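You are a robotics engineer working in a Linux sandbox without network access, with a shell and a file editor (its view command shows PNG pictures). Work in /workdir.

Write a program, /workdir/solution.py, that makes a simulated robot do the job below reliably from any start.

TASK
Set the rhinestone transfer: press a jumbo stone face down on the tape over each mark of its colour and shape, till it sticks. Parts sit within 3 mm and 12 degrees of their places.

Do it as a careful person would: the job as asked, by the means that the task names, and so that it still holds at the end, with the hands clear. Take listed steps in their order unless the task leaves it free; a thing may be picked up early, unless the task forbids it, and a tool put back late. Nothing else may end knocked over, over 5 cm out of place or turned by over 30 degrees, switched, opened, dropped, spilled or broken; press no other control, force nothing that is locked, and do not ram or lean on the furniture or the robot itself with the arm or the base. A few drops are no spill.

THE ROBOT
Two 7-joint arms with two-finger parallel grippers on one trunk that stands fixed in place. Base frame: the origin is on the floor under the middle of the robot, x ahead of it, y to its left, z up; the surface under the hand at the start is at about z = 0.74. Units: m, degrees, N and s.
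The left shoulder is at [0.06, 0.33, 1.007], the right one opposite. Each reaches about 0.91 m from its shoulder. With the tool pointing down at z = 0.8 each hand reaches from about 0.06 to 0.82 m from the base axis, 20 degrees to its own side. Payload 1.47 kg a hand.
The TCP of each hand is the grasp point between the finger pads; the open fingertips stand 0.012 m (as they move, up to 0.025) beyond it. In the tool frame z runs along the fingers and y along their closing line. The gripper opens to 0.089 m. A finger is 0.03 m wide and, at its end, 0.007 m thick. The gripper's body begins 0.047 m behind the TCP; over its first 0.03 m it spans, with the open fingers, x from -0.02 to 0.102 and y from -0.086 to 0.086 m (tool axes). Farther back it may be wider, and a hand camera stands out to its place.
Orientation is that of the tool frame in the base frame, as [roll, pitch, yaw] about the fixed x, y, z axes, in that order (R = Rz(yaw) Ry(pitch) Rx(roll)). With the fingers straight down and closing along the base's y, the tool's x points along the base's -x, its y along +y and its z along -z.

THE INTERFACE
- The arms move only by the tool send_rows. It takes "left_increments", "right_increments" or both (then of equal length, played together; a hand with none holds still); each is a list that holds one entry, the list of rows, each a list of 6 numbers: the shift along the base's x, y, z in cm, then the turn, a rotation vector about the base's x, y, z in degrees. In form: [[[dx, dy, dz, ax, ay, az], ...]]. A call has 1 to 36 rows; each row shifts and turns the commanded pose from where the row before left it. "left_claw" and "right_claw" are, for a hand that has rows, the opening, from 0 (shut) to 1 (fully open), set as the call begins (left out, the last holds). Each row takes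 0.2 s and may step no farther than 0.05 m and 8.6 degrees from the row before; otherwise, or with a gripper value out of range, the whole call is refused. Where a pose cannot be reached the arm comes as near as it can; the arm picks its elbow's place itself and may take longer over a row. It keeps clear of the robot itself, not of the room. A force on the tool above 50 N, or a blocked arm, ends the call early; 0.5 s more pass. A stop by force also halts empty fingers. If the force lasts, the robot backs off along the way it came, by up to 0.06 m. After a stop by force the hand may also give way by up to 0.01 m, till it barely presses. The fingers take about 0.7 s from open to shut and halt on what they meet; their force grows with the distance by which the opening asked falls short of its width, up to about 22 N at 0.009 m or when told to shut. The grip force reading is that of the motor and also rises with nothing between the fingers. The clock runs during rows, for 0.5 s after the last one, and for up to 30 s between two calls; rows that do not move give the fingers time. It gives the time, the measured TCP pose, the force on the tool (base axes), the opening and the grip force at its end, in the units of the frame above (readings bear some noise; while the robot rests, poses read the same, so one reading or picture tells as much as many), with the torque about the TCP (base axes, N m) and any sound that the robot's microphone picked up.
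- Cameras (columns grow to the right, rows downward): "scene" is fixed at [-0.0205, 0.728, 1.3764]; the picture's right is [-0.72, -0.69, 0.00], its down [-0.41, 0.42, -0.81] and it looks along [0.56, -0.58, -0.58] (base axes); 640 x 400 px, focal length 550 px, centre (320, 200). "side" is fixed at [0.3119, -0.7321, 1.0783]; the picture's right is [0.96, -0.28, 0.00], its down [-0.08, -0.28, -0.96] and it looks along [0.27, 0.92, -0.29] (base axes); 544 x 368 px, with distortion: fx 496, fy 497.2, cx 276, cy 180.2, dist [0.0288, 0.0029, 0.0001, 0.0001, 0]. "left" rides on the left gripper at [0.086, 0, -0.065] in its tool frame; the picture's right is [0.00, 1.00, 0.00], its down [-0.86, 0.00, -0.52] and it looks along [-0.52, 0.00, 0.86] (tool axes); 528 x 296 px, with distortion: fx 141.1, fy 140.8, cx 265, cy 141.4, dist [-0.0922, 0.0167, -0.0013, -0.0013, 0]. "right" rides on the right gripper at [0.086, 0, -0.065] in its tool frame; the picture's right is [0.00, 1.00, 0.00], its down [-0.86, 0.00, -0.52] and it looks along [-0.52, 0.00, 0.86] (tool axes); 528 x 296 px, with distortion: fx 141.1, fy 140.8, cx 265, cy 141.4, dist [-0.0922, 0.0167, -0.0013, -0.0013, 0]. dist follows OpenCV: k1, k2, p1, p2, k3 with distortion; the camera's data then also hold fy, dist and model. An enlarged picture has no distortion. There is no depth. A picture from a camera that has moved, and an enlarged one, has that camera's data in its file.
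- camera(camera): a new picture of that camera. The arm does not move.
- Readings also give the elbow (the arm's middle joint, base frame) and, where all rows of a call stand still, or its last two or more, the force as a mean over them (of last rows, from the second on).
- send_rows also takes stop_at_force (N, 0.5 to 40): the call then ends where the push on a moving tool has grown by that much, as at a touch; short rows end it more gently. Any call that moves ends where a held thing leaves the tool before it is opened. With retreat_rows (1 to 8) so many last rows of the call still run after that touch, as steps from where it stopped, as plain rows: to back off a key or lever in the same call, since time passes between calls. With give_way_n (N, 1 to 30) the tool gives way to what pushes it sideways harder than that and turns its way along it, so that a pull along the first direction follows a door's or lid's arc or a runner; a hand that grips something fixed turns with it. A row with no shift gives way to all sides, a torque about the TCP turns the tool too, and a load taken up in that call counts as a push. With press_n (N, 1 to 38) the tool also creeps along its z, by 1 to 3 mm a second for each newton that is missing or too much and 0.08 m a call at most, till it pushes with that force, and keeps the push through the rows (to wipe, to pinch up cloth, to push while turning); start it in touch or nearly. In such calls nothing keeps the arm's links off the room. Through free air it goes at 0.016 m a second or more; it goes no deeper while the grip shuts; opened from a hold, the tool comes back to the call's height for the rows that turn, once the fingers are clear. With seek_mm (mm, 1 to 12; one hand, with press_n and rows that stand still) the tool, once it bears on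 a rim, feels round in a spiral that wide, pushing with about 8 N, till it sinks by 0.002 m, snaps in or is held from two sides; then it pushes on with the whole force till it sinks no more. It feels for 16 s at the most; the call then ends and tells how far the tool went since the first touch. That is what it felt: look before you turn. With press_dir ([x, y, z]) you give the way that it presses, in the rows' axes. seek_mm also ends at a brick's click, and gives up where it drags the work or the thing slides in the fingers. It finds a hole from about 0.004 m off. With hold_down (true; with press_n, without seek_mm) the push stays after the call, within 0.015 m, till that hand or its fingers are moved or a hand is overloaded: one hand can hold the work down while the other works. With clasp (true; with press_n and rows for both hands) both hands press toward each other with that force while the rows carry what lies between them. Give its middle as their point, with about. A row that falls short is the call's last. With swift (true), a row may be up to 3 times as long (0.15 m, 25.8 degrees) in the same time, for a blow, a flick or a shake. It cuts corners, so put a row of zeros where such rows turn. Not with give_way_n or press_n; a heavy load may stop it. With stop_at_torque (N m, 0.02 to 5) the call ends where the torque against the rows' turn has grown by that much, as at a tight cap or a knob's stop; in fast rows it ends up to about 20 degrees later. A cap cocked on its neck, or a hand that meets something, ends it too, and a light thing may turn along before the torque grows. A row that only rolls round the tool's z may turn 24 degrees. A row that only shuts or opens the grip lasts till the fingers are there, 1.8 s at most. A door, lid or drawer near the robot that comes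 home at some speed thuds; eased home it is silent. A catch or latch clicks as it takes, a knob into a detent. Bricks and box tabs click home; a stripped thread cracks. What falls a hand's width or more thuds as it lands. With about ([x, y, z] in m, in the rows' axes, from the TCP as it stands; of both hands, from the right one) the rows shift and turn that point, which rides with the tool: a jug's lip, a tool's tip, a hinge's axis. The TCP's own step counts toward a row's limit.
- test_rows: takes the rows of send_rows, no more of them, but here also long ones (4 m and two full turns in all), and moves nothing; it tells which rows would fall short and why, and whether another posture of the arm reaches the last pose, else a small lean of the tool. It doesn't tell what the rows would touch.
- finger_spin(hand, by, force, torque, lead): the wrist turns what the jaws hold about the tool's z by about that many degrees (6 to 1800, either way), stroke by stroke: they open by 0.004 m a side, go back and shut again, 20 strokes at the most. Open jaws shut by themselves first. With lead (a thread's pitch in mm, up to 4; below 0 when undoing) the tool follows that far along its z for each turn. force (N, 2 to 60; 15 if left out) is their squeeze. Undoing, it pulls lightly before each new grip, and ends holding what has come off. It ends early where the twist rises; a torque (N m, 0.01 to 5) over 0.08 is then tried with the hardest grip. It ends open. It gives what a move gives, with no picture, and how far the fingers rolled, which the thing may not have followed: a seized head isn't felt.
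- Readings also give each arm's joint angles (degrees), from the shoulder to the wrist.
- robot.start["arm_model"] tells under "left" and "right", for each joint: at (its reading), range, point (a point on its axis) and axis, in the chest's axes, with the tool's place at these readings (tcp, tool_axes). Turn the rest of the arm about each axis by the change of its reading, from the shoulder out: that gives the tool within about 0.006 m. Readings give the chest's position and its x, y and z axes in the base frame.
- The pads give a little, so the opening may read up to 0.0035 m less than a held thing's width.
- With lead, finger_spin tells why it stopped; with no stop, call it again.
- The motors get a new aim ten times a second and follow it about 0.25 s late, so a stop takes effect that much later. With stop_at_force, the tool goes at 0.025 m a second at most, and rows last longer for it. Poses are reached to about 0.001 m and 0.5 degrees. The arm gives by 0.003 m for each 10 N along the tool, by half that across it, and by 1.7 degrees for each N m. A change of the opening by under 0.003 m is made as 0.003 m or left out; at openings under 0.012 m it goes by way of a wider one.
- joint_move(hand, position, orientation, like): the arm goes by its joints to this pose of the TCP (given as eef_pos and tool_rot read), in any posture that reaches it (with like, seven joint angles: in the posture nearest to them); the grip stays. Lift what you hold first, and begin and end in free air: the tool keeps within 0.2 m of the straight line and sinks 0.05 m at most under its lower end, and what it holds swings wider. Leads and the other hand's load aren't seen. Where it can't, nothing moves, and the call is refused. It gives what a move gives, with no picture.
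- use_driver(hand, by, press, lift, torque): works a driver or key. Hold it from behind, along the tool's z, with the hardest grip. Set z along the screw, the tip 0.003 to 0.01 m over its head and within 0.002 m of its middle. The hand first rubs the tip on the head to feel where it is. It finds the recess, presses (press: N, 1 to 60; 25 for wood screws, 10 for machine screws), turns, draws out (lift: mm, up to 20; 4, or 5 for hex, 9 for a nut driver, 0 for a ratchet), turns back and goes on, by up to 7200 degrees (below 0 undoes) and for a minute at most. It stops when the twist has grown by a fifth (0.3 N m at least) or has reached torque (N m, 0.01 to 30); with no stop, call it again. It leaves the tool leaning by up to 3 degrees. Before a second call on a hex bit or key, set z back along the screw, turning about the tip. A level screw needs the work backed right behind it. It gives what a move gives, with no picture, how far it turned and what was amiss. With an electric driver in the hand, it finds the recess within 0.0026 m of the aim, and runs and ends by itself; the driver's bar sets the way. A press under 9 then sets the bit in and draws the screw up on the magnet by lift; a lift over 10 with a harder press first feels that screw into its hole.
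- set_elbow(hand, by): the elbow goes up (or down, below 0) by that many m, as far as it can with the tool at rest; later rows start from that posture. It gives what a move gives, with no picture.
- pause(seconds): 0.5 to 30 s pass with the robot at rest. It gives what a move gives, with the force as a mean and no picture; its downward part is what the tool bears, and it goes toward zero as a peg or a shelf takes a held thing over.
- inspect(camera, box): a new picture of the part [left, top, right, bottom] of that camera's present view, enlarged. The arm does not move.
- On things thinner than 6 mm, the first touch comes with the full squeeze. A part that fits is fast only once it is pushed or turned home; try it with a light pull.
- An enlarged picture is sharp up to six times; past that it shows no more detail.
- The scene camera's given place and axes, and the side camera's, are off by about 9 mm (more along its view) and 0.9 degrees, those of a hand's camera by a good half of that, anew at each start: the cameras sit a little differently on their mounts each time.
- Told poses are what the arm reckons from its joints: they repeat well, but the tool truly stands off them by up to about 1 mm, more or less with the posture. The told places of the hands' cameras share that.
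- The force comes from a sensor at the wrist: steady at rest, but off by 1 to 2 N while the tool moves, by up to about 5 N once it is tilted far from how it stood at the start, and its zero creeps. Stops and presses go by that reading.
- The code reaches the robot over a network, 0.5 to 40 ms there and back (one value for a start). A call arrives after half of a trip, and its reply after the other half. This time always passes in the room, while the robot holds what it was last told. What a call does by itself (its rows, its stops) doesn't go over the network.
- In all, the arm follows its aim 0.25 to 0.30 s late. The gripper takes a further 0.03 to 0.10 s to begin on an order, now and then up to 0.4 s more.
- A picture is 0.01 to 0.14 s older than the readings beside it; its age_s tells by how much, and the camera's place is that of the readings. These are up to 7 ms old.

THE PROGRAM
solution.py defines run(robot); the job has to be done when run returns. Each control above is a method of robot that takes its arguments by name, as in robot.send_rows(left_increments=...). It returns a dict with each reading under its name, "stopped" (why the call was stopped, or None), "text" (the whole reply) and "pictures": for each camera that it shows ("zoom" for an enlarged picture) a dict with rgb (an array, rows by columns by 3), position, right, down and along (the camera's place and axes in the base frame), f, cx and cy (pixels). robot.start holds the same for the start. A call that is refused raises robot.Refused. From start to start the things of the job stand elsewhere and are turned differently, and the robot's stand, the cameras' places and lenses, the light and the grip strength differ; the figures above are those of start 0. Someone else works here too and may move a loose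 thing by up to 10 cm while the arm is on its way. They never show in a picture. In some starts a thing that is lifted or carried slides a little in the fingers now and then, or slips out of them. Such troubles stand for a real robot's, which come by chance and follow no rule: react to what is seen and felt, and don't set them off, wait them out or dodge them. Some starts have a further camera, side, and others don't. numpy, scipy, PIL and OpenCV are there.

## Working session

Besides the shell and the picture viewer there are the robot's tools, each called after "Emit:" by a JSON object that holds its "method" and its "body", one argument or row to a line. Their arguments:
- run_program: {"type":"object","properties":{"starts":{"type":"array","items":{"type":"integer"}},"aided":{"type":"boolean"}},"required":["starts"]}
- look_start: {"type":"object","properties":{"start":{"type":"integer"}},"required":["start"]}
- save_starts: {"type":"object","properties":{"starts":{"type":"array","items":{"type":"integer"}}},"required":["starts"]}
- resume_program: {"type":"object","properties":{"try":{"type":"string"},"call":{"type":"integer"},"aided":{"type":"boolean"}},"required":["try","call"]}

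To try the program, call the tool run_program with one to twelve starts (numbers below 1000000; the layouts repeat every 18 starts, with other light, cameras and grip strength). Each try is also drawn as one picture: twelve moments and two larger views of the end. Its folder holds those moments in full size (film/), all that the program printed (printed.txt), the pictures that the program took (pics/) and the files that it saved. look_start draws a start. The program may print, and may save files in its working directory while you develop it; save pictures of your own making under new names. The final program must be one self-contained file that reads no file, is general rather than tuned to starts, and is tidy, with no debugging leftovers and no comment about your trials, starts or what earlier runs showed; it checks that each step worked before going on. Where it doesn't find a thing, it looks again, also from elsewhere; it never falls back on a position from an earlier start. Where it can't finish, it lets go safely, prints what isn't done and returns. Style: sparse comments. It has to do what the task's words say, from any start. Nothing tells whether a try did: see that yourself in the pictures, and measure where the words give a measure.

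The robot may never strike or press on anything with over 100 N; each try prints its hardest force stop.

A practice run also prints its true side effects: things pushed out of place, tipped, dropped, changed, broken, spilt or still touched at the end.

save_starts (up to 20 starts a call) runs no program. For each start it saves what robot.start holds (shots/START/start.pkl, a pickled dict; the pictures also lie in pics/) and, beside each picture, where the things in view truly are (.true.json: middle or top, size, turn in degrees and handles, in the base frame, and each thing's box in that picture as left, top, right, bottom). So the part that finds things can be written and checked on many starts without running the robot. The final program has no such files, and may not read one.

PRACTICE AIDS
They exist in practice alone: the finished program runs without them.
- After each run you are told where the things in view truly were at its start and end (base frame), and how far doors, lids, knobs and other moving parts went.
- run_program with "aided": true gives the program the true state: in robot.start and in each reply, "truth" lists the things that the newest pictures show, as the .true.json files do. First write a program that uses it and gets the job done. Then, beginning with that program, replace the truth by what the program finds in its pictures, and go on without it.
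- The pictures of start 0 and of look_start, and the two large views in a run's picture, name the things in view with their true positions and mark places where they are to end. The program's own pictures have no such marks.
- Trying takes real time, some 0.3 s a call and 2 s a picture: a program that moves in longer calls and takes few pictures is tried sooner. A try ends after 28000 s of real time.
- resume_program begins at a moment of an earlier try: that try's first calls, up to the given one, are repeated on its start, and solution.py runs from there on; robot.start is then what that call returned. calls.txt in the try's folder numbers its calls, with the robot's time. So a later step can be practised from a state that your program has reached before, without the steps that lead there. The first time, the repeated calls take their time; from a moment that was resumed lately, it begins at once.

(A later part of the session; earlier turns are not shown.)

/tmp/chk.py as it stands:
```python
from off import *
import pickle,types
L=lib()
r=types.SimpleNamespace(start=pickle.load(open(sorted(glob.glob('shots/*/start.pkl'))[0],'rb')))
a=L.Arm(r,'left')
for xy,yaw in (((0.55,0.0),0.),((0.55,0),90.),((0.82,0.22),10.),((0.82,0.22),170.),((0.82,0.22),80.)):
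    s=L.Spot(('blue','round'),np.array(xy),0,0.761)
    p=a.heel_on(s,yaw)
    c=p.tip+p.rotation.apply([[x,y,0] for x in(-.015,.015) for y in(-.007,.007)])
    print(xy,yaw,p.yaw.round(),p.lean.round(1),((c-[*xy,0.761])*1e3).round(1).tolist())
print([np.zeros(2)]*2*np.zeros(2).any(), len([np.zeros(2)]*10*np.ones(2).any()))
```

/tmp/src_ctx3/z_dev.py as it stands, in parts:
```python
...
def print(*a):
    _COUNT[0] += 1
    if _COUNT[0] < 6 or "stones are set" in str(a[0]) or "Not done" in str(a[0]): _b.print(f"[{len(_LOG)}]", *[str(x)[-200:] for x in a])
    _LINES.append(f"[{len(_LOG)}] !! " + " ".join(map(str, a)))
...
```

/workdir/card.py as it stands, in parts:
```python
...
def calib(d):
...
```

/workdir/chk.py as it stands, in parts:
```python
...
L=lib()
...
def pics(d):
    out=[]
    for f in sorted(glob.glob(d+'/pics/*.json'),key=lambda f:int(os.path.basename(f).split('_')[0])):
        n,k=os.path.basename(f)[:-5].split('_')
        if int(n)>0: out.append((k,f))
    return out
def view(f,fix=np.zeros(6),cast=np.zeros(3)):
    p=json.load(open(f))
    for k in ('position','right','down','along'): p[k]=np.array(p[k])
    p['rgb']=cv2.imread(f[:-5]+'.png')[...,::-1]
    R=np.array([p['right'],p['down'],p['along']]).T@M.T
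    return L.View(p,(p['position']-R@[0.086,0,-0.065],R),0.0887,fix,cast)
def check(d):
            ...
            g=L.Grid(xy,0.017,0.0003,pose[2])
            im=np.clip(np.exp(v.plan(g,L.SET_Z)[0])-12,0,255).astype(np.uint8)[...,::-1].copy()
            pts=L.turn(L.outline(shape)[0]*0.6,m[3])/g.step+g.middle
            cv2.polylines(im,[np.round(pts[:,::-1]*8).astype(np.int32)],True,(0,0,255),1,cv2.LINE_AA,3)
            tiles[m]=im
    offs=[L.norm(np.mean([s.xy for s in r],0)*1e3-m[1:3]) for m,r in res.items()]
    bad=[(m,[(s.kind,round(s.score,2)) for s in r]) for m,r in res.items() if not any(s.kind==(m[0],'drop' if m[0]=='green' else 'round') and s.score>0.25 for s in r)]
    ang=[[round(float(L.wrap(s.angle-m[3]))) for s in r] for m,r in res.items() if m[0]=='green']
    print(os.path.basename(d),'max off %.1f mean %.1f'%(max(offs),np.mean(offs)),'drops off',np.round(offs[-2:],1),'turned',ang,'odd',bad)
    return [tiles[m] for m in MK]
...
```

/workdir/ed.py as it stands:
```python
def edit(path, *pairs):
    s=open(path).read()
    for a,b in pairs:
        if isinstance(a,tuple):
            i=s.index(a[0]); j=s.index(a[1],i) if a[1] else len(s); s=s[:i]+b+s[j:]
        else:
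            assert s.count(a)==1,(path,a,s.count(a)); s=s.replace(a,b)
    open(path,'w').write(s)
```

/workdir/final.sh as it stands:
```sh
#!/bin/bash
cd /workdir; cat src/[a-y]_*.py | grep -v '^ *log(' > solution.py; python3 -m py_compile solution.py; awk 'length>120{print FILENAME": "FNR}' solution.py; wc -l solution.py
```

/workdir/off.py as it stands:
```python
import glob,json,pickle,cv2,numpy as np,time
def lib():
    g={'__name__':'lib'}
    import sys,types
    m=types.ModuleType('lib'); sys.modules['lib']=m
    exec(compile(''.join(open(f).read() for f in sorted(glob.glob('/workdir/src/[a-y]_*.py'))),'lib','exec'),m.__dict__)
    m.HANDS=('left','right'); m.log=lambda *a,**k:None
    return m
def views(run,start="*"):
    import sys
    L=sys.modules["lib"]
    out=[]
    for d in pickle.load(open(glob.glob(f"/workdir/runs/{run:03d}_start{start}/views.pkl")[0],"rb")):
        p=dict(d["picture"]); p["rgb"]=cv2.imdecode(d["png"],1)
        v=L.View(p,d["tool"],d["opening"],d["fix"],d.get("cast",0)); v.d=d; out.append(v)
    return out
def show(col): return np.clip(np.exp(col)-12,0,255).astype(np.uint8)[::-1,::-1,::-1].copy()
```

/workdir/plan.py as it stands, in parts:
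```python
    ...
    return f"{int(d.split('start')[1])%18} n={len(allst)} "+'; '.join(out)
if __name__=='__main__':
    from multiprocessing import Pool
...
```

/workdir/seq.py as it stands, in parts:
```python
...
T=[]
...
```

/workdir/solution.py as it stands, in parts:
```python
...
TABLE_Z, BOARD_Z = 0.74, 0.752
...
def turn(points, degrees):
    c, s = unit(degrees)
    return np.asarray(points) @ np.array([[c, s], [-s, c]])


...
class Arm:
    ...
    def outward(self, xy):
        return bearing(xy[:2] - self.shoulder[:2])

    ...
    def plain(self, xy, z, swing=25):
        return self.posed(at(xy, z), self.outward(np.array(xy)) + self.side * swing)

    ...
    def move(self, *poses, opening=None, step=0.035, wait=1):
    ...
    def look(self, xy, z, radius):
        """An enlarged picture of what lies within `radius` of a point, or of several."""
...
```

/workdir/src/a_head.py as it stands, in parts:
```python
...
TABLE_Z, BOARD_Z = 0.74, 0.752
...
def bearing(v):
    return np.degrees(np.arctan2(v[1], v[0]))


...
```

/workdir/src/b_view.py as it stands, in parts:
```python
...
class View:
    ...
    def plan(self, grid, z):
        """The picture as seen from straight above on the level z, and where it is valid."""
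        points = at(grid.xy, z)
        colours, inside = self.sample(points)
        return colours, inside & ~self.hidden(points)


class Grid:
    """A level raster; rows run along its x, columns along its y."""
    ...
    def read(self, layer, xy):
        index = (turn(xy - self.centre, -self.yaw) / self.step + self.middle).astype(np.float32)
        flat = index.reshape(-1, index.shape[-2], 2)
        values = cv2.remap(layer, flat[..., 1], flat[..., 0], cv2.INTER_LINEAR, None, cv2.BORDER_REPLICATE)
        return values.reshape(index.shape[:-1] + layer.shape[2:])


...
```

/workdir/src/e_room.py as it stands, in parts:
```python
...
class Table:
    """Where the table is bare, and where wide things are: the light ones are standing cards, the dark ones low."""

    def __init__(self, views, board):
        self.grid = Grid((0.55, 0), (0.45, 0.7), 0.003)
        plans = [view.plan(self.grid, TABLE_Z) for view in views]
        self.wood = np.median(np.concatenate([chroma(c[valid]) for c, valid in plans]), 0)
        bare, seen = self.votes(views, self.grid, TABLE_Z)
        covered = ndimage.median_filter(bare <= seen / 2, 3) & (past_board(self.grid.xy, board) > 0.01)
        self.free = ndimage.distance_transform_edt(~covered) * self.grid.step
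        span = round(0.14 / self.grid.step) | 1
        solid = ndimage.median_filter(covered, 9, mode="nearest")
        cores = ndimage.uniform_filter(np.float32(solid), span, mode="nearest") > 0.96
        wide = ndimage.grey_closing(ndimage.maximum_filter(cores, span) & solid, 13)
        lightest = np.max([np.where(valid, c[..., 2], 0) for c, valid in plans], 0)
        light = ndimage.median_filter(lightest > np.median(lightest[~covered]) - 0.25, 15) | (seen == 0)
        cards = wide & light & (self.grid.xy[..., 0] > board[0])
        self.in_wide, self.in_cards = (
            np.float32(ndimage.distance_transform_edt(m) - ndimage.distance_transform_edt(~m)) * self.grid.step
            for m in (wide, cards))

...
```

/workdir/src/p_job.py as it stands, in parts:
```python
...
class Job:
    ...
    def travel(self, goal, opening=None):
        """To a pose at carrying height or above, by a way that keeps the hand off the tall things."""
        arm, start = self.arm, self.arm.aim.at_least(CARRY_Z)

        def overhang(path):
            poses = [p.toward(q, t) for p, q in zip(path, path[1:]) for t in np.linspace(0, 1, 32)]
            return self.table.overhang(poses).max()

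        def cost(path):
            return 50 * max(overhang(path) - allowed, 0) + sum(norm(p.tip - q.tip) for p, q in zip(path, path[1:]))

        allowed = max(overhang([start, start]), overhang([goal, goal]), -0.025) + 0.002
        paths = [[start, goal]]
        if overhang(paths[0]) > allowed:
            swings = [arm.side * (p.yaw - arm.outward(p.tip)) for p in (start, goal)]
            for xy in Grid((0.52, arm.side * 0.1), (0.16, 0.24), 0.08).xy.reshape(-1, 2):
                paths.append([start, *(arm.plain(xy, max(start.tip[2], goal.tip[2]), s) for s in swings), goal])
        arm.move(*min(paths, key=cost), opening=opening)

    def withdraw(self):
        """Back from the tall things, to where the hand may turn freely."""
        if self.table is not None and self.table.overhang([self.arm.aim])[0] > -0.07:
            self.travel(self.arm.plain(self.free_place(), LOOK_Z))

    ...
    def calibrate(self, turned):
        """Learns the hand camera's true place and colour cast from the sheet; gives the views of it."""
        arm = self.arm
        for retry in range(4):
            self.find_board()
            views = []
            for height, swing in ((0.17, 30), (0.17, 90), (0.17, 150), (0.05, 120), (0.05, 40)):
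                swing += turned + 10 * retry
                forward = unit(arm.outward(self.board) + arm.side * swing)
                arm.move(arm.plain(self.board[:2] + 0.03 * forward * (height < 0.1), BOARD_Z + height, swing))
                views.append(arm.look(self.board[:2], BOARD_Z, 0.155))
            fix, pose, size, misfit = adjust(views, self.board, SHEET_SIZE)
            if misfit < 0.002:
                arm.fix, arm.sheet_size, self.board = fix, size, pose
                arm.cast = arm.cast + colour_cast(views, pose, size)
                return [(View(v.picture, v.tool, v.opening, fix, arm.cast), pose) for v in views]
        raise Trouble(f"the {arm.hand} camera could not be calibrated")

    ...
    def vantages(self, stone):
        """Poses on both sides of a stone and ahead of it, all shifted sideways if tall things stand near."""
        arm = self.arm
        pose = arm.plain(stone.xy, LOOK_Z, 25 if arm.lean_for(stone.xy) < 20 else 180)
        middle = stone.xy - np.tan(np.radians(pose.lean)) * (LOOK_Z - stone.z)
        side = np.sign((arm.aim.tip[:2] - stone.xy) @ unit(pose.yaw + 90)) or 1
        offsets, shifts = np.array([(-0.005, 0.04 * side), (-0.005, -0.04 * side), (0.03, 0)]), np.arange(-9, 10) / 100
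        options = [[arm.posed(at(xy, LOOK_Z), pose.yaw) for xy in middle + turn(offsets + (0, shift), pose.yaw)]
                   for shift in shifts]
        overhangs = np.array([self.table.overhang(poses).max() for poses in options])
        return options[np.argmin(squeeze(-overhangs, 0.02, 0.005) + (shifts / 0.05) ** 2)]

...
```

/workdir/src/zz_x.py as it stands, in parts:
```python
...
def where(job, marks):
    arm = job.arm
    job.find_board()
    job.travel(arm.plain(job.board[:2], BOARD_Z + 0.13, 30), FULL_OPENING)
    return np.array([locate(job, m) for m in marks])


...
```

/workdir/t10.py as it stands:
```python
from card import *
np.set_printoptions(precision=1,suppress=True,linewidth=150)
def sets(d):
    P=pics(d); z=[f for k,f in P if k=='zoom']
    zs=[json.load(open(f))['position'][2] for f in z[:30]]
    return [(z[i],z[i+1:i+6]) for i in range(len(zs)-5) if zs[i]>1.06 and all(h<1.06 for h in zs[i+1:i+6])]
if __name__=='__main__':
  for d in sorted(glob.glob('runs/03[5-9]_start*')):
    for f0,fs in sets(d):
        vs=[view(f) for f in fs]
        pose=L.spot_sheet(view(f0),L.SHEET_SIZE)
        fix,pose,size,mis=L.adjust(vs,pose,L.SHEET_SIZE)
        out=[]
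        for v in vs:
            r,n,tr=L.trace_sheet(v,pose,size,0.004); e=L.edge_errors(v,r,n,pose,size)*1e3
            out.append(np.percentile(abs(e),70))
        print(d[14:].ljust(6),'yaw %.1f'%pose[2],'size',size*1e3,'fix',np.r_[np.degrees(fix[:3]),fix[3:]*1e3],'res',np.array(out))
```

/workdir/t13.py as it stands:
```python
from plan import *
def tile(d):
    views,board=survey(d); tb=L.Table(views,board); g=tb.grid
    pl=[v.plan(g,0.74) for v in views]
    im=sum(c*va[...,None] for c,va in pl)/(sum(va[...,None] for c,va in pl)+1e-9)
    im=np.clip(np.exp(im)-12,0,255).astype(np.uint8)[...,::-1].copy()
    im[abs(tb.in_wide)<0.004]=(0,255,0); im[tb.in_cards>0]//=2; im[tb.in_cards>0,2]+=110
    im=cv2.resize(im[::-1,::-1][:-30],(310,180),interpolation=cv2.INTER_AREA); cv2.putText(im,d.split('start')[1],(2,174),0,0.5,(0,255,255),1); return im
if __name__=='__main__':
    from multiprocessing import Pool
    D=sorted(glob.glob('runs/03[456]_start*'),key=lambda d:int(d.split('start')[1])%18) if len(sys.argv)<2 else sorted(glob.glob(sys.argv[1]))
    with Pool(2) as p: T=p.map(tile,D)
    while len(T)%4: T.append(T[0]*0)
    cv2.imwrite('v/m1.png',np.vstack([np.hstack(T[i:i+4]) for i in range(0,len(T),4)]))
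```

View /workdir/v/m1.png

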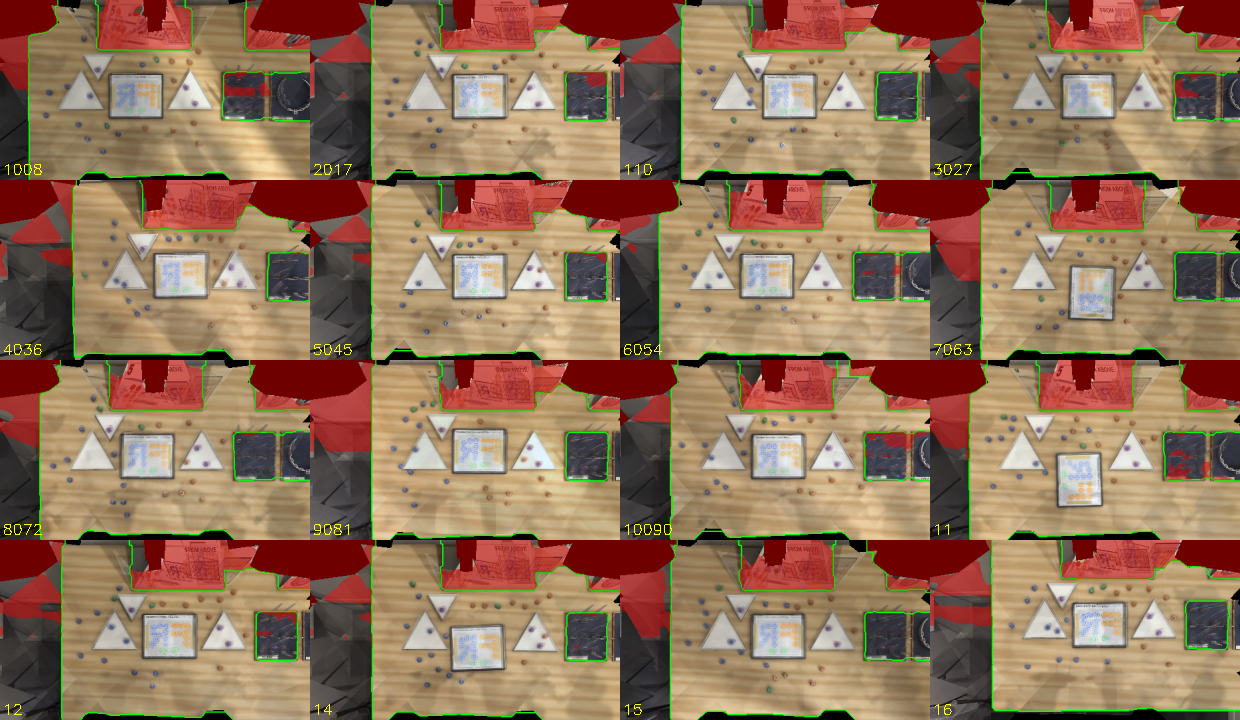

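```bash
cd /workdir && python - <<'E'
from ed import edit
edit('src/e_room.py',
("the light ones are standing cards, the dark ones low.","low ones, and cards that hide all behind them."),
(("        lightest = np.max","        self.in_wide, self"),'''        hiding = np.minimum.accumulate(wide[::-1])[::-1] & ~wide.all(0)
        cards = wide & ndimage.maximum_filter(hiding, 13)
'''),
("""        plans = [view.plan(self.grid, TABLE_Z) for view in views]
        self.wood""","""        plans = (view.plan(self.grid, TABLE_Z) for view in views)
        self.wood"""))
E
python t13.py; rm v/cache_036_start4036.pkl; python plan.py
```

```text
0 n=23 b(0.82,0.32) look-21 grip-10 lean14 room20
1 n=24 
2 n=24 
3 n=23 b(0.83,0.20) look-20 grip-8 lean20 room12
4 n=35 
5 n=24 b(0.86,0.16) look-22 grip-7 lean27 room20
6 n=24 b(0.84,0.26) look-19 grip-7 lean18 room20
7 n=23 b(0.52,0.40) look-24 grip-5 lean0 room20
8 n=25 
9 n=24 g(0.80,0.14) look-23 grip-10 lean14 room10
10 n=23 o(0.74,-0.27) look-22 grip-9 lean0 room7; b(0.80,0.18) look-24 grip-8 lean17 room2; g(0.86,0.20) look-20 grip7 lean26 room5
11 n=24 
12 n=25 
13 n=23 g(0.90,0.25) look-56 grip-56 lean35 room20
14 n=24 
15 n=24 
16 n=24 g(0.79,-0.08) look-46 grip-11 lean14 room5
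```

View /workdir/v/m1.png

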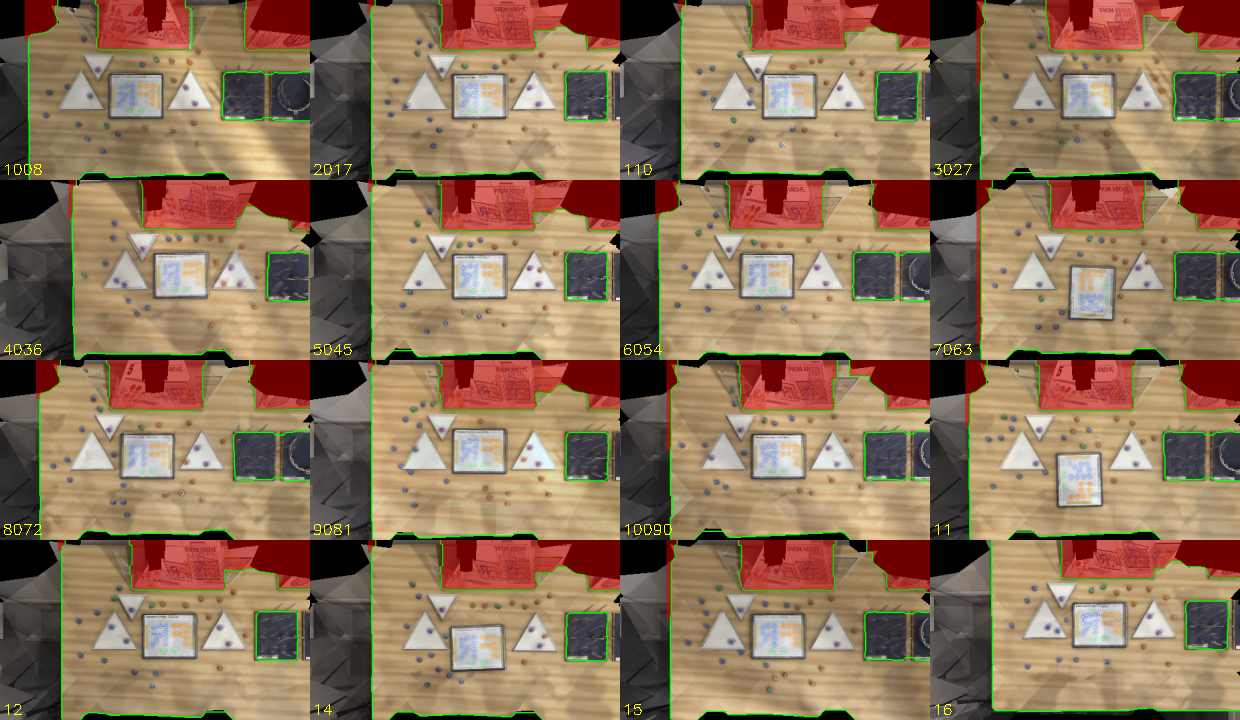

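```bash
cd /workdir && python - <<'E'
from ed import edit
edit('src/p_job.py',
(("            for height, swing in ((0.17, 30)","                views.append(arm.look(self.board[:2], BOARD_Z, 0.155))"),
'''            for ahead, aside, height, swing in ((0, 0.06, 0.17, 30), (0, 0.08, 0.17, 90), (0, -0.08, 0.17, 150),
                                                (0.03, 0, 0.05, 120), (0.03, 0, 0.05, 40)):
                swing += turned + 10 * retry
                shift = turn((ahead, aside * arm.side), arm.outward(self.board) + arm.side * swing)
                arm.move(arm.plain(self.board[:2] + shift, BOARD_Z + height, swing))
'''))
E
sed -i 's/keeps the hand off the tall things/keeps the hand off the cards/; s/Back from the tall things, to where/Back from the cards, to where/; s/all shifted sideways if tall things stand near/all shifted sideways if a card stands near/' src/p_job.py; grep -n -i "tall" src/[a-y]_*.py; ./final.sh; awk 'length>120' solution.py; diff bak/solution_v1.py solution.py | grep -c '^[<>]'
```

```text
1242 solution.py
94
```

Emit:
{"method": "run_program", "body": {
  "starts": [20026,21003,22001,23010,24016,25002],
  "aided": false
}}

```text
start 20026: the program ran to its end; ended at 1074 s after 860 calls; force stops 0; side effects: none; picture: runs/038_start20026/film.png
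truly, at the start (base frame, m): pattern board middle [0.565, -0.015, 0.746], turned -90.0 degrees; jumbo orange stone middle [0.638, -0.323, 0.744], turned 33.0 degrees; jumbo orange stone middle [0.567, -0.345, 0.744], turned 80.0 degrees; jumbo orange stone middle [0.412, -0.114, 0.744], turned -143.0 degrees; jumbo orange stone middle [0.745, -0.268, 0.744], turned 79.0 degrees; jumbo orange stone middle [0.401, -0.169, 0.744], turned -47.0 degrees; jumbo orange stone middle [0.728, -0.162, 0.744], turned -143.0 degrees; jumbo orange stone middle [0.458, -0.256, 0.744], turned 99.0 degrees; jumbo orange stone middle [0.426, -0.387, 0.744], turned 164.0 degrees; jumbo blue stone middle [0.556, 0.283, 0.748], turned -105.0 degrees; jumbo blue stone middle [0.426, 0.218, 0.744], turned -87.0 degrees; jumbo blue stone middle [0.735, -0.08, 0.744], turned 13.0 degrees; jumbo blue stone middle [0.581, 0.138, 0.744], turned 88.0 degrees; jumbo blue stone middle [0.714, 0.0, 0.744], turned 58.0 degrees; jumbo blue stone middle [0.615, 0.312, 0.744], turned -47.0 degrees; jumbo blue stone middle [0.404, 0.301, 0.744], turned 22.0 degrees
truly, at the end (base frame, m): pattern board middle [0.565, -0.015, 0.746], turned -90.0 degrees; jumbo orange stone middle [0.61, -0.063, 0.756], turned -14.0 degrees; jumbo orange stone middle [0.572, -0.064, 0.756], turned -127.0 degrees; jumbo orange stone middle [0.61, -0.091, 0.756], turned -154.0 degrees; jumbo orange stone middle [0.61, -0.037, 0.756], turned 8.0 degrees; jumbo orange stone middle [0.556, -0.091, 0.756], turned -56.0 degrees; jumbo orange stone middle [0.573, -0.037, 0.756], turned 132.0 degrees; jumbo orange stone middle [0.584, -0.091, 0.756], turned 110.0 degrees; jumbo orange stone middle [0.529, -0.091, 0.757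], turned -168.0 degrees; jumbo blue stone middle [0.611, 0.002, 0.756], turned -118.0 degrees; jumbo blue stone middle [0.557, 0.001, 0.756], turned -91.0 degrees; jumbo blue stone middle [0.547, 0.043, 0.756], turned 1.0 degrees; jumbo blue stone middle [0.576, 0.054, 0.756], turned 46.0 degrees; jumbo blue stone middle [0.61, 0.027, 0.756], turned 170.0 degrees; jumbo blue stone middle [0.569, 0.028, 0.756], turned 26.0 degrees; jumbo blue stone middle [0.529, 0.001, 0.756], turned -8.0 degrees
All 20 stones are set.

start 21003: the program ran to its end; ended at 1017 s after 817 calls; force stops 0; side effects: none; picture: runs/038_start21003/film.png
truly, at the start (base frame, m): pattern board middle [0.565, -0.015, 0.746], turned -90.0 degrees; jumbo orange stone middle [0.734, -0.254, 0.744], turned -2.0 degrees; jumbo orange stone middle [0.378, -0.004, 0.744], turned -163.0 degrees; jumbo orange stone middle [0.354, -0.17, 0.744], turned -167.0 degrees; jumbo orange stone middle [0.42, -0.211, 0.744], turned -29.0 degrees; jumbo orange stone middle [0.695, -0.104, 0.744], turned 32.0 degrees; jumbo orange stone middle [0.59, -0.358, 0.744], turned -27.0 degrees; jumbo orange stone middle [0.718, -0.163, 0.744], turned 35.0 degrees; jumbo orange stone middle [0.389, -0.05, 0.744], turned -92.0 degrees; jumbo blue stone middle [0.668, 0.307, 0.744], turned 24.0 degrees; jumbo blue stone middle [0.538, 0.194, 0.748], turned -55.0 degrees; jumbo blue stone middle [0.532, 0.386, 0.744], turned -38.0 degrees; jumbo blue stone middle [0.704, -0.057, 0.744], turned -20.0 degrees; jumbo blue stone middle [0.721, 0.328, 0.744], turned -174.0 degrees; jumbo blue stone middle [0.711, 0.041, 0.744], turned 176.0 degrees; jumbo blue stone middle [0.434, 0.035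, 0.744], turned 12.0 degrees
truly, at the end (base frame, m): pattern board middle [0.565, -0.015, 0.746], turned -90.0 degrees; jumbo orange stone middle [0.572, -0.037, 0.756], turned -78.0 degrees; jumbo orange stone middle [0.61, -0.09, 0.756], turned 169.0 degrees; jumbo orange stone middle [0.529, -0.091, 0.756], turned -166.0 degrees; jumbo orange stone middle [0.557, -0.09, 0.756], turned -26.0 degrees; jumbo orange stone middle [0.61, -0.063, 0.756], turned -59.0 degrees; jumbo orange stone middle [0.572, -0.064, 0.756], turned -96.0 degrees; jumbo orange stone middle [0.61, -0.036, 0.756], turned -47.0 degrees; jumbo orange stone middle [0.583, -0.091, 0.756], turned -112.0 degrees; jumbo blue stone middle [0.602, 0.054, 0.756], turned 9.0 degrees; jumbo blue stone middle [0.568, 0.029, 0.756], turned 26.0 degrees; jumbo blue stone middle [0.53, 0.002, 0.756], turned -61.0 degrees; jumbo blue stone middle [0.525, 0.061, 0.756], turned -64.0 degrees; jumbo blue stone middle [0.61, 0.029, 0.756], turned -89.0 degrees; jumbo blue stone middle [0.546, 0.043, 0.756], turned 167.0 degrees; jumbo blue stone middle [0.556, 0.002, 0.756], turned 28.0 degrees
All 20 stones are set.

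start 22001: the program ran to its end; ended at 1103 s after 868 calls; force stops 0; side effects: none; picture: runs/038_start22001/film.png
truly, at the start (base frame, m): pattern board middle [0.565, -0.065, 0.746], turned -90.0 degrees; jumbo orange stone middle [0.698, -0.136, 0.744], turned -170.0 degrees; jumbo orange stone middle [0.41, -0.108, 0.744], turned -7.0 degrees; jumbo orange stone middle [0.592, -0.337, 0.748], turned -8.0 degrees; jumbo orange stone middle [0.405, 0.002, 0.744], turned -65.0 degrees; jumbo orange stone middle [0.716, -0.228, 0.744], turned -162.0 degrees; jumbo orange stone middle [0.669, -0.411, 0.744], turned 104.0 degrees; jumbo orange stone middle [0.425, -0.363, 0.744], turned 22.0 degrees; jumbo orange stone middle [0.348, -0.181, 0.744], turned 21.0 degrees; jumbo blue stone middle [0.317, 0.171, 0.744], turned -93.0 degrees; jumbo blue stone middle [0.436, 0.278, 0.744], turned 124.0 degrees; jumbo blue stone middle [0.532, 0.206, 0.748], turned -99.0 degrees; jumbo blue stone middle [0.708, -0.026, 0.744], turned -162.0 degrees; jumbo blue stone middle [0.494, 0.245, 0.744], turned 5.0 degrees; jumbo blue stone middle [0.354, 0.082, 0.744], turned 171.0 degrees; jumbo blue stone middle [0.729, -0.071, 0.744], turned 21.0 degrees
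truly, at the end (base frame, m): pattern board middle [0.566, -0.065, 0.746], turned -90.0 degrees; jumbo orange stone middle [0.61, -0.085, 0.756], turned 99.0 degrees; jumbo orange stone middle [0.556, -0.141, 0.756], turned -19.0 degrees; jumbo orange stone middle [0.572, -0.114, 0.756], turned -76.0 degrees; jumbo orange stone middle [0.529, -0.14, 0.756], turned -88.0 degrees; jumbo orange stone middle [0.573, -0.087, 0.756], turned 119.0 degrees; jumbo orange stone middle [0.61, -0.114, 0.756], turned 39.0 degrees; jumbo orange stone middle [0.611, -0.14, 0.756], turned 46.0 degrees; jumbo orange stone middle [0.584, -0.14, 0.756], turned 12.0 degrees; jumbo blue stone middle [0.584, -0.049, 0.756], turned -96.0 degrees; jumbo blue stone middle [0.61, -0.049, 0.756], turned 113.0 degrees; jumbo blue stone middle [0.568, -0.022, 0.757], turned -14.0 degrees; jumbo blue stone middle [0.611, -0.022, 0.756], turned 107.0 degrees; jumbo blue stone middle [0.529, -0.048, 0.756], turned -18.0 degrees; jumbo blue stone middle [0.556, -0.049, 0.756], turned -173.0 degrees; jumbo blue stone middle [0.546, -0.007, 0.756], turned 7.0 degrees
All 20 stones are set.

start 23010: the program ran to its end; ended at 1032 s after 846 calls; force stops 0; side effects: none; picture: runs/038_start23010/film.png
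truly, at the start (base frame, m): pattern board middle [0.565, 0.035, 0.746], turned -90.0 degrees; jumbo orange stone middle [0.704, -0.025, 0.744], turned 76.0 degrees; jumbo orange stone middle [0.731, -0.293, 0.744], turned -7.0 degrees; jumbo orange stone middle [0.363, -0.084, 0.744], turned -123.0 degrees; jumbo orange stone middle [0.701, 0.049, 0.744], turned -123.0 degrees; jumbo orange stone middle [0.727, -0.155, 0.744], turned -65.0 degrees; jumbo orange stone middle [0.463, -0.247, 0.744], turned -158.0 degrees; jumbo orange stone middle [0.381, -0.184, 0.744], turned -75.0 degrees; jumbo orange stone middle [0.652, -0.293, 0.744], turned 141.0 degrees; jumbo blue stone middle [0.565, 0.244, 0.748], turned -146.0 degrees; jumbo blue stone middle [0.571, 0.359, 0.744], turned -93.0 degrees; jumbo blue stone middle [0.791, 0.29, 0.744], turned 96.0 degrees; jumbo blue stone middle [0.415, 0.299, 0.744], turned -154.0 degrees; jumbo blue stone middle [0.42, -0.042, 0.744], turned 145.0 degrees; jumbo blue stone middle [0.838, 0.263, 0.744], turned -17.0 degrees; jumbo blue stone middle [0.517, 0.296, 0.749], turned 77.0 degrees
truly, at the end (base frame, m): pattern board middle [0.566, 0.035, 0.746], turned -90.0 degrees; jumbo orange stone middle [0.572, 0.014, 0.756], turned -20.0 degrees; jumbo orange stone middle [0.572, -0.014, 0.756], turned -78.0 degrees; jumbo orange stone middle [0.61, -0.041, 0.756], turned -140.0 degrees; jumbo orange stone middle [0.61, 0.013, 0.756], turned -33.0 degrees; jumbo orange stone middle [0.61, -0.013, 0.756], turned -147.0 degrees; jumbo orange stone middle [0.556, -0.041, 0.756], turned -148.0 degrees; jumbo orange stone middle [0.583, -0.041, 0.756], turned -71.0 degrees; jumbo orange stone middle [0.529, -0.041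, 0.756], turned 157.0 degrees; jumbo blue stone middle [0.575, 0.104, 0.756], turned -81.0 degrees; jumbo blue stone middle [0.568, 0.078, 0.756], turned -64.0 degrees; jumbo blue stone middle [0.545, 0.093, 0.756], turned 76.0 degrees; jumbo blue stone middle [0.528, 0.051, 0.756], turned -179.0 degrees; jumbo blue stone middle [0.602, 0.103, 0.756], turned 171.0 degrees; jumbo blue stone middle [0.525, 0.11, 0.756], turned 120.0 degrees; jumbo blue stone middle [0.61, 0.051, 0.756], turned 50.0 degrees
All 20 stones are set.

start 24016: the program ran to its end; ended at 1042 s after 834 calls; force stops 0; side effects: none; picture: runs/038_start24016/film.png
truly, at the start (base frame, m): pattern board middle [0.565, -0.115, 0.746], turned -90.0 degrees; jumbo orange stone middle [0.736, -0.248, 0.744], turned -119.0 degrees; jumbo orange stone middle [0.699, -0.39, 0.744], turned 61.0 degrees; jumbo orange stone middle [0.727, -0.298, 0.744], turned 11.0 degrees; jumbo orange stone middle [0.564, -0.465, 0.744], turned 144.0 degrees; jumbo orange stone middle [0.53, -0.31, 0.748], turned 125.0 degrees; jumbo orange stone middle [0.621, -0.275, 0.744], turned 157.0 degrees; jumbo orange stone middle [0.339, -0.251, 0.744], turned 65.0 degrees; jumbo orange stone middle [0.429, -0.449, 0.744], turned -135.0 degrees; jumbo blue stone middle [0.541, 0.17, 0.748], turned -81.0 degrees; jumbo blue stone middle [0.423, 0.032, 0.744], turned -23.0 degrees; jumbo blue stone middle [0.732, -0.111, 0.744], turned 43.0 degrees; jumbo blue stone middle [0.728, -0.064, 0.744], turned 89.0 degrees; jumbo blue stone middle [0.796, 0.178, 0.744], turned 85.0 degrees; jumbo blue stone middle [0.523, 0.135, 0.748], turned -4.0 degrees; jumbo blue stone middle [0.395,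 0.078, 0.744], turned -80.0 degrees
truly, at the end (base frame, m): pattern board middle [0.565, -0.115, 0.746], turned -90.0 degrees; jumbo orange stone middle [0.61, -0.136, 0.756], turned 165.0 degrees; jumbo orange stone middle [0.61, -0.164, 0.756], turned -5.0 degrees; jumbo orange stone middle [0.572, -0.137, 0.756], turned -60.0 degrees; jumbo orange stone middle [0.529, -0.19, 0.756], turned -164.0 degrees; jumbo orange stone middle [0.556, -0.191, 0.756], turned 137.0 degrees; jumbo orange stone middle [0.572, -0.164, 0.756], turned 77.0 degrees; jumbo orange stone middle [0.583, -0.191, 0.756], turned 65.0 degrees; jumbo orange stone middle [0.61, -0.19, 0.756], turned -104.0 degrees; jumbo blue stone middle [0.568, -0.071, 0.757], turned 8.0 degrees; jumbo blue stone middle [0.61, -0.099, 0.756], turned -4.0 degrees; jumbo blue stone middle [0.61, -0.073, 0.756], turned -42.0 degrees; jumbo blue stone middle [0.546, -0.057, 0.756], turned 69.0 degrees; jumbo blue stone middle [0.526, -0.039, 0.756], turned 63.0 degrees; jumbo blue stone middle [0.528, -0.099, 0.756], turned -19.0 degrees; jumbo blue stone middle [0.583, -0.098, 0.756], turned -83.0 degrees
All 20 stones are set.

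start 25002: the program ran to its end; ended at 1119 s after 911 calls; force stops 0; side effects: none; picture: runs/038_start25002/film.png
truly, at the start (base frame, m): pattern board middle [0.565, 0.085, 0.746], turned -90.0 degrees; jumbo orange stone middle [0.422, 0.043, 0.744], turned 66.0 degrees; jumbo orange stone middle [0.765, -0.195, 0.744], turned 132.0 degrees; jumbo orange stone middle [0.635, -0.086, 0.744], turned 88.0 degrees; jumbo orange stone middle [0.72, -0.077, 0.744], turned -96.0 degrees; jumbo orange stone middle [0.348, -0.196, 0.744], turned 41.0 degrees; jumbo orange stone middle [0.412, -0.084, 0.744], turned 87.0 degrees; jumbo orange stone middle [0.715, -0.157, 0.744], turned 136.0 degrees; jumbo orange stone middle [0.443, -0.176, 0.744], turned 71.0 degrees; jumbo blue stone middle [0.609, 0.391, 0.744], turned 7.0 degrees; jumbo blue stone middle [0.317, 0.233, 0.744], turned 140.0 degrees; jumbo blue stone middle [0.394, 0.163, 0.744], turned 104.0 degrees; jumbo blue stone middle [0.438, 0.342, 0.744], turned -88.0 degrees; jumbo blue stone middle [0.48, 0.488, 0.744], turned -2.0 degrees; jumbo blue stone middle [0.372, 0.301, 0.744], turned -106.0 degrees; jumbo blue stone middle [0.565, 0.289, 0.748], turned -15.0 degrees
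truly, at the end (base frame, m): pattern board middle [0.566, 0.085, 0.746], turned -90.0 degrees; jumbo orange stone middle [0.556, 0.009, 0.756], turned 74.0 degrees; jumbo orange stone middle [0.611, 0.063, 0.756], turned 140.0 degrees; jumbo orange stone middle [0.573, 0.036, 0.756], turned -9.0 degrees; jumbo orange stone middle [0.573, 0.064, 0.756], turned 176.0 degrees; jumbo orange stone middle [0.529, 0.009, 0.756], turned 36.0 degrees; jumbo orange stone middle [0.611, 0.009, 0.756], turned 75.0 degrees; jumbo orange stone middle [0.61, 0.036, 0.756], turned 49.0 degrees; jumbo orange stone middle [0.583, 0.009, 0.756], turned 67.0 degrees; jumbo blue stone middle [0.611, 0.128, 0.757], turned 48.0 degrees; jumbo blue stone middle [0.611, 0.102, 0.756], turned 137.0 degrees; jumbo blue stone middle [0.556, 0.101, 0.756], turned 108.0 degrees; jumbo blue stone middle [0.53, 0.101, 0.756], turned -107.0 degrees; jumbo blue stone middle [0.569, 0.128, 0.756], turned 47.0 degrees; jumbo blue stone middle [0.583, 0.101, 0.756], turned -119.0 degrees; jumbo blue stone middle [0.576, 0.155, 0.756], turned 36.0 degrees
A step failed: the blue round stone is not where it was.
A step failed: the blue round stone is not where it was.
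All 20 stones are set.
```

```bash
cd /workdir && python chk.py 38 && python t10.py 2>/dev/null | tail -12 | cut -c1-110 && cat > ov.py <<'E'
"""Overlay of first and last scene frame, and of the first survey against the last review's wide views (plan at table level)."""
from plan import *
def tile(d):
    f=sorted(glob.glob(d+'/film/*.png')); a,b=[cv2.cvtColor(cv2.imread(x),6) for x in (f[0],f[-1])]
    sc=cv2.resize(np.dstack([b,b,a]),(320,200),interpolation=cv2.INTER_AREA)
    out,views,board=calib(d); tb=L.Table(views,board); g=L.Grid((0.72,board[1]),(0.16,0.34),0.0016)
    P=pics(d); w=[i for i,(k,f) in enumerate(P) if k!='zoom'][-2]; hand=P[w][0]
    pl=[view(P[i][1],*out[hand]).plan(g,0.74) for i in (w-1,w)]
    im=np.where(pl[0][1][...,None],pl[0][0],pl[1][0])
    im=np.clip((np.exp(im)-12)*1.15,0,255).astype(np.uint8)[...,::-1].copy()
    e=abs(tb.grid.read(tb.in_wide,g.xy))<0.002; e[:,::2]=False; im[e]=(0,0,255)
    im=im[::-1,::-1][:200].copy(); cv2.putText(sc,d.split('start')[1],(2,14),0,0.5,(0,255,255),1)
    return np.hstack([sc[:,:250] if 0 else sc,im[:,30:-30]])
if __name__=='__main__':
    from multiprocessing import Pool
    with Pool(2) as p: T=p.map(tile,sorted(glob.glob('runs/%03d_start*'%int(sys.argv[1]))))
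    while len(T)%2: T.append(T[0]*0)
    cv2.imwrite('v/m2.png',np.vstack([np.hstack(T[i:i+2]) for i in range(0,len(T),2)]))
E
python ov.py 38
```

```text
038_start20026 max off 1.3 mean 0.7 drops off [0.6 0.8] turned [[-2, -1], [0, -1]] odd []
038_start21003 max off 1.2 mean 0.6 drops off [0.5 0.6] turned [[0, -1], [2, 1]] odd []
038_start22001 max off 1.3 mean 0.6 drops off [0.7 1.1] turned [[-1, -2], [-1, -1]] odd []
038_start23010 max off 1.6 mean 0.7 drops off [0.9 1.1] turned [[0, 0], [0, 0]] odd []
038_start24016 max off 1.3 mean 0.6 drops off [0.8 0.6] turned [[2, 0], [1, 1]] odd []
038_start25002 max off 2.3 mean 0.7 drops off [0.8 0.6] turned [[0, -1], [-1, -1]] odd []
20026  yaw 90.0 size [226.7 186.6] fix [ 0.6 -0.   0.6  2.9  2.1  4.9] res [0.2 0.2 0.2 0.2 0.2]
20026  yaw 90.1 size [225.9 186. ] fix [-0.2 -0.5 -0.2 -1.4 -1.4  9.2] res [0.2 0.2 0.  0.2 0.2]
21003  yaw 89.8 size [226.1 186.1] fix [-0.5 -0.6  0.3 -3.8 -1.1 -3.9] res [0.2 0.2 0.2 0.2 0.2]
21003  yaw 90.0 size [226.6 186.6] fix [-1.1  0.1  0.2  0.9 -2.7 -6.3] res [0.2 0.2 0.2 0.  0. ]
22001  yaw 89.9 size [226.2 186.3] fix [ 0.3  0.2 -0.   0.6  0.8  0.1] res [0.2 0.2 0.2 0.2 0. ]
22001  yaw 90.1 size [226.9 186.9] fix [ -0.4   0.3  -0.2  -0.1   3.9 -10.9] res [0.2 0.2 0.2 0.  0.2]
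23010  yaw 90.1 size [226.3 186.2] fix [-0.5  0.1 -1.1  0.9 -0.7  2.2] res [0.2 0.2 0.2 0.2 0.2]
23010  yaw 90.0 size [226.6 186.6] fix [ -0.   -0.5   0.9  -4.4   4.6 -10.7] res [0.6 0.2 0.2 0.2 0.2]
24016  yaw 90.1 size [226.3 186.4] fix [ 0.3  0.  -0.5 -3.3  1.9  6.7] res [0.2 0.2 0.2 0.2 0. ]
24016  yaw 89.9 size [226.3 186.3] fix [ -0.3  -0.3   0.4   5.3  -2.4 -15.7] res [0.2 0.2 0.  0.  0.2]
25002  yaw 90.0 size [226.3 186.2] fix [-0.5  0.1 -0.6 -5.9 -4.8 -9.2] res [0.2 0.2 0.  0.  0. ]
25002  yaw 90.1 size [226.6 186.5] fix [-0.2 -0.4  0.1  2.8 -2.1  0.1] res [0.2 0.2 0.2 0.2 0. ]
```

View /workdir/v/m2.png

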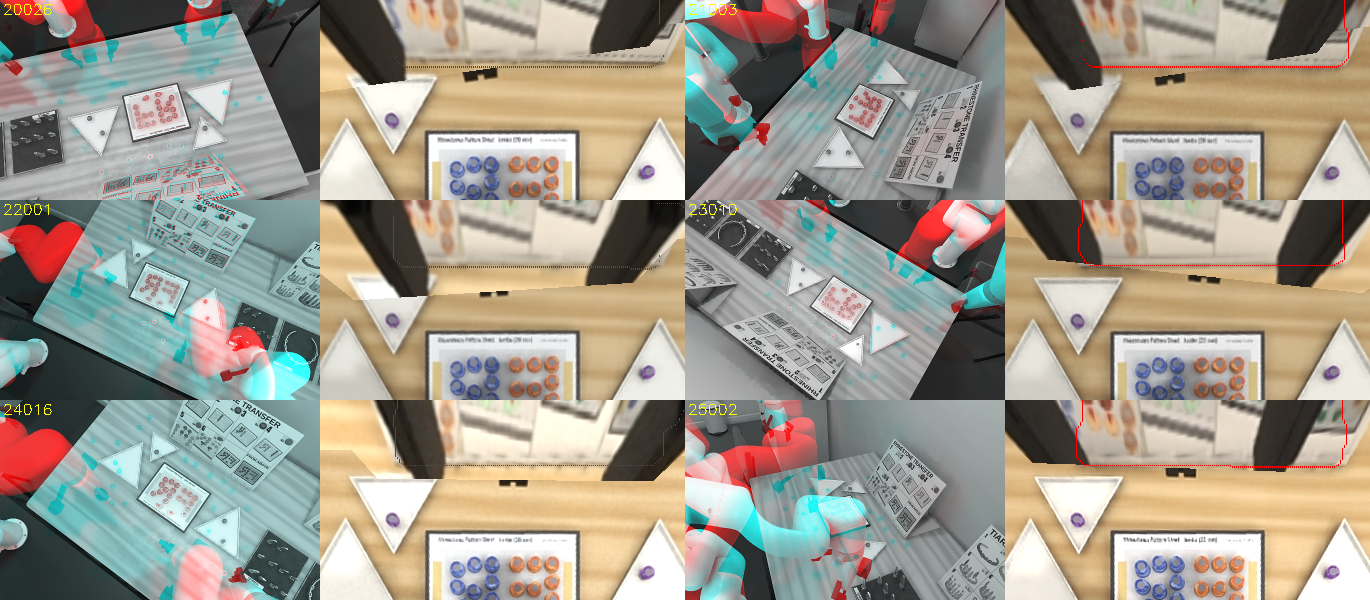

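```bash
cd /workdir && python - <<'E'
import re
s=open('chk.py').read()
s=s.replace("'odd',bad)","'odd',bad,[(m,[(np.round(s.xy*1e3-m[1:3],1).tolist(),round(s.score,2)) for s in r]) for (m,r),o in zip(res.items(),offs) if o>2])")
open('chk.py','w').write(s)
E
python chk.py 38,25002; python seq.py runs/038_start20026; python - <<'E'
from plan import *
d='runs/038_start20026'
C=[l.split() for l in open(d+'/calls.txt')]; shots=[int(c[0]) for c in C if len(c)>3 and c[3] in('inspect','camera')]
P=pics(d); T=[]
for n,(k,f) in zip(shots,P):
    v=view(f); o,R=v.tool; tip=o+R[:,2]*0.025
    if tip[0]>0.76 and tip[1]>0.1:
        print(n,tip.round(3),R[:,2].round(2),'yaw',round(L.bearing(-R[:,0])))
        T.append(cv2.resize(cv2.imread(f[:-5]+'.png'),(320,180)))
f=sorted(glob.glob(d+'/film/*.png')); print([x[-9:] for x in f])
a=cv2.cvtColor(cv2.imread(f[0]),6)
for x in (f[7],f[8],f[9],f[-1]):
    b=cv2.cvtColor(cv2.imread(x),6); T.append(cv2.resize(np.dstack([b,b,a])[265:400,220:460],(320,180)))
while len(T)%4: T.append(T[0]*0)
cv2.imwrite('v/m1.png',np.vstack([np.hstack(T[i:i+4]) for i in range(0,len(T),4)]))
E
```

```text
038_start25002 max off 2.3 mean 0.7 drops off [0.8 0.6] turned [[0, -1], [-1, -1]] odd [] [(('blue', -68.8, 37.1, 0), [([-0.9, 2.5], 0.56), ([-0.7, 1.9], 0.59)])]
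[1-72 sJsJsisisisisisissisisisisisisi4si4si4si4ssi4si4si4si4si]...[148-174 sisisis7cis10ci]....[275-275 s].[301-319 ssisissis11].[345-374 sJsisisis5ciscis10ci].......[552-598 ssisissis5cis10cisisisis14].[625-860 sJsisci20sci20s141isci20sci20ss]
303 [0.763 0.251 0.83 ] [ 0.02 -0.01 -1.  ] yaw 14
305 [0.781 0.173 0.828] [ 0.12 -0.02 -0.99] yaw 14
308 [0.801 0.18  0.782] [ 0.13 -0.27 -0.95] yaw -64
580 [0.833 0.212 0.829] [ 0.29 -0.04 -0.96] yaw 171
582 [0.846 0.291 0.83 ] [ 0.31 -0.02 -0.95] yaw 170
584 [0.867 0.195 0.784] [ 0.4  -0.18 -0.9 ] yaw 156
['00_0s.png', '1_40s.png', '2_88s.png', '_125s.png', '_175s.png', '_246s.png', '_346s.png', '_483s.png', '_676s.png', '_790s.png', '_925s.png', '1074s.png']
```

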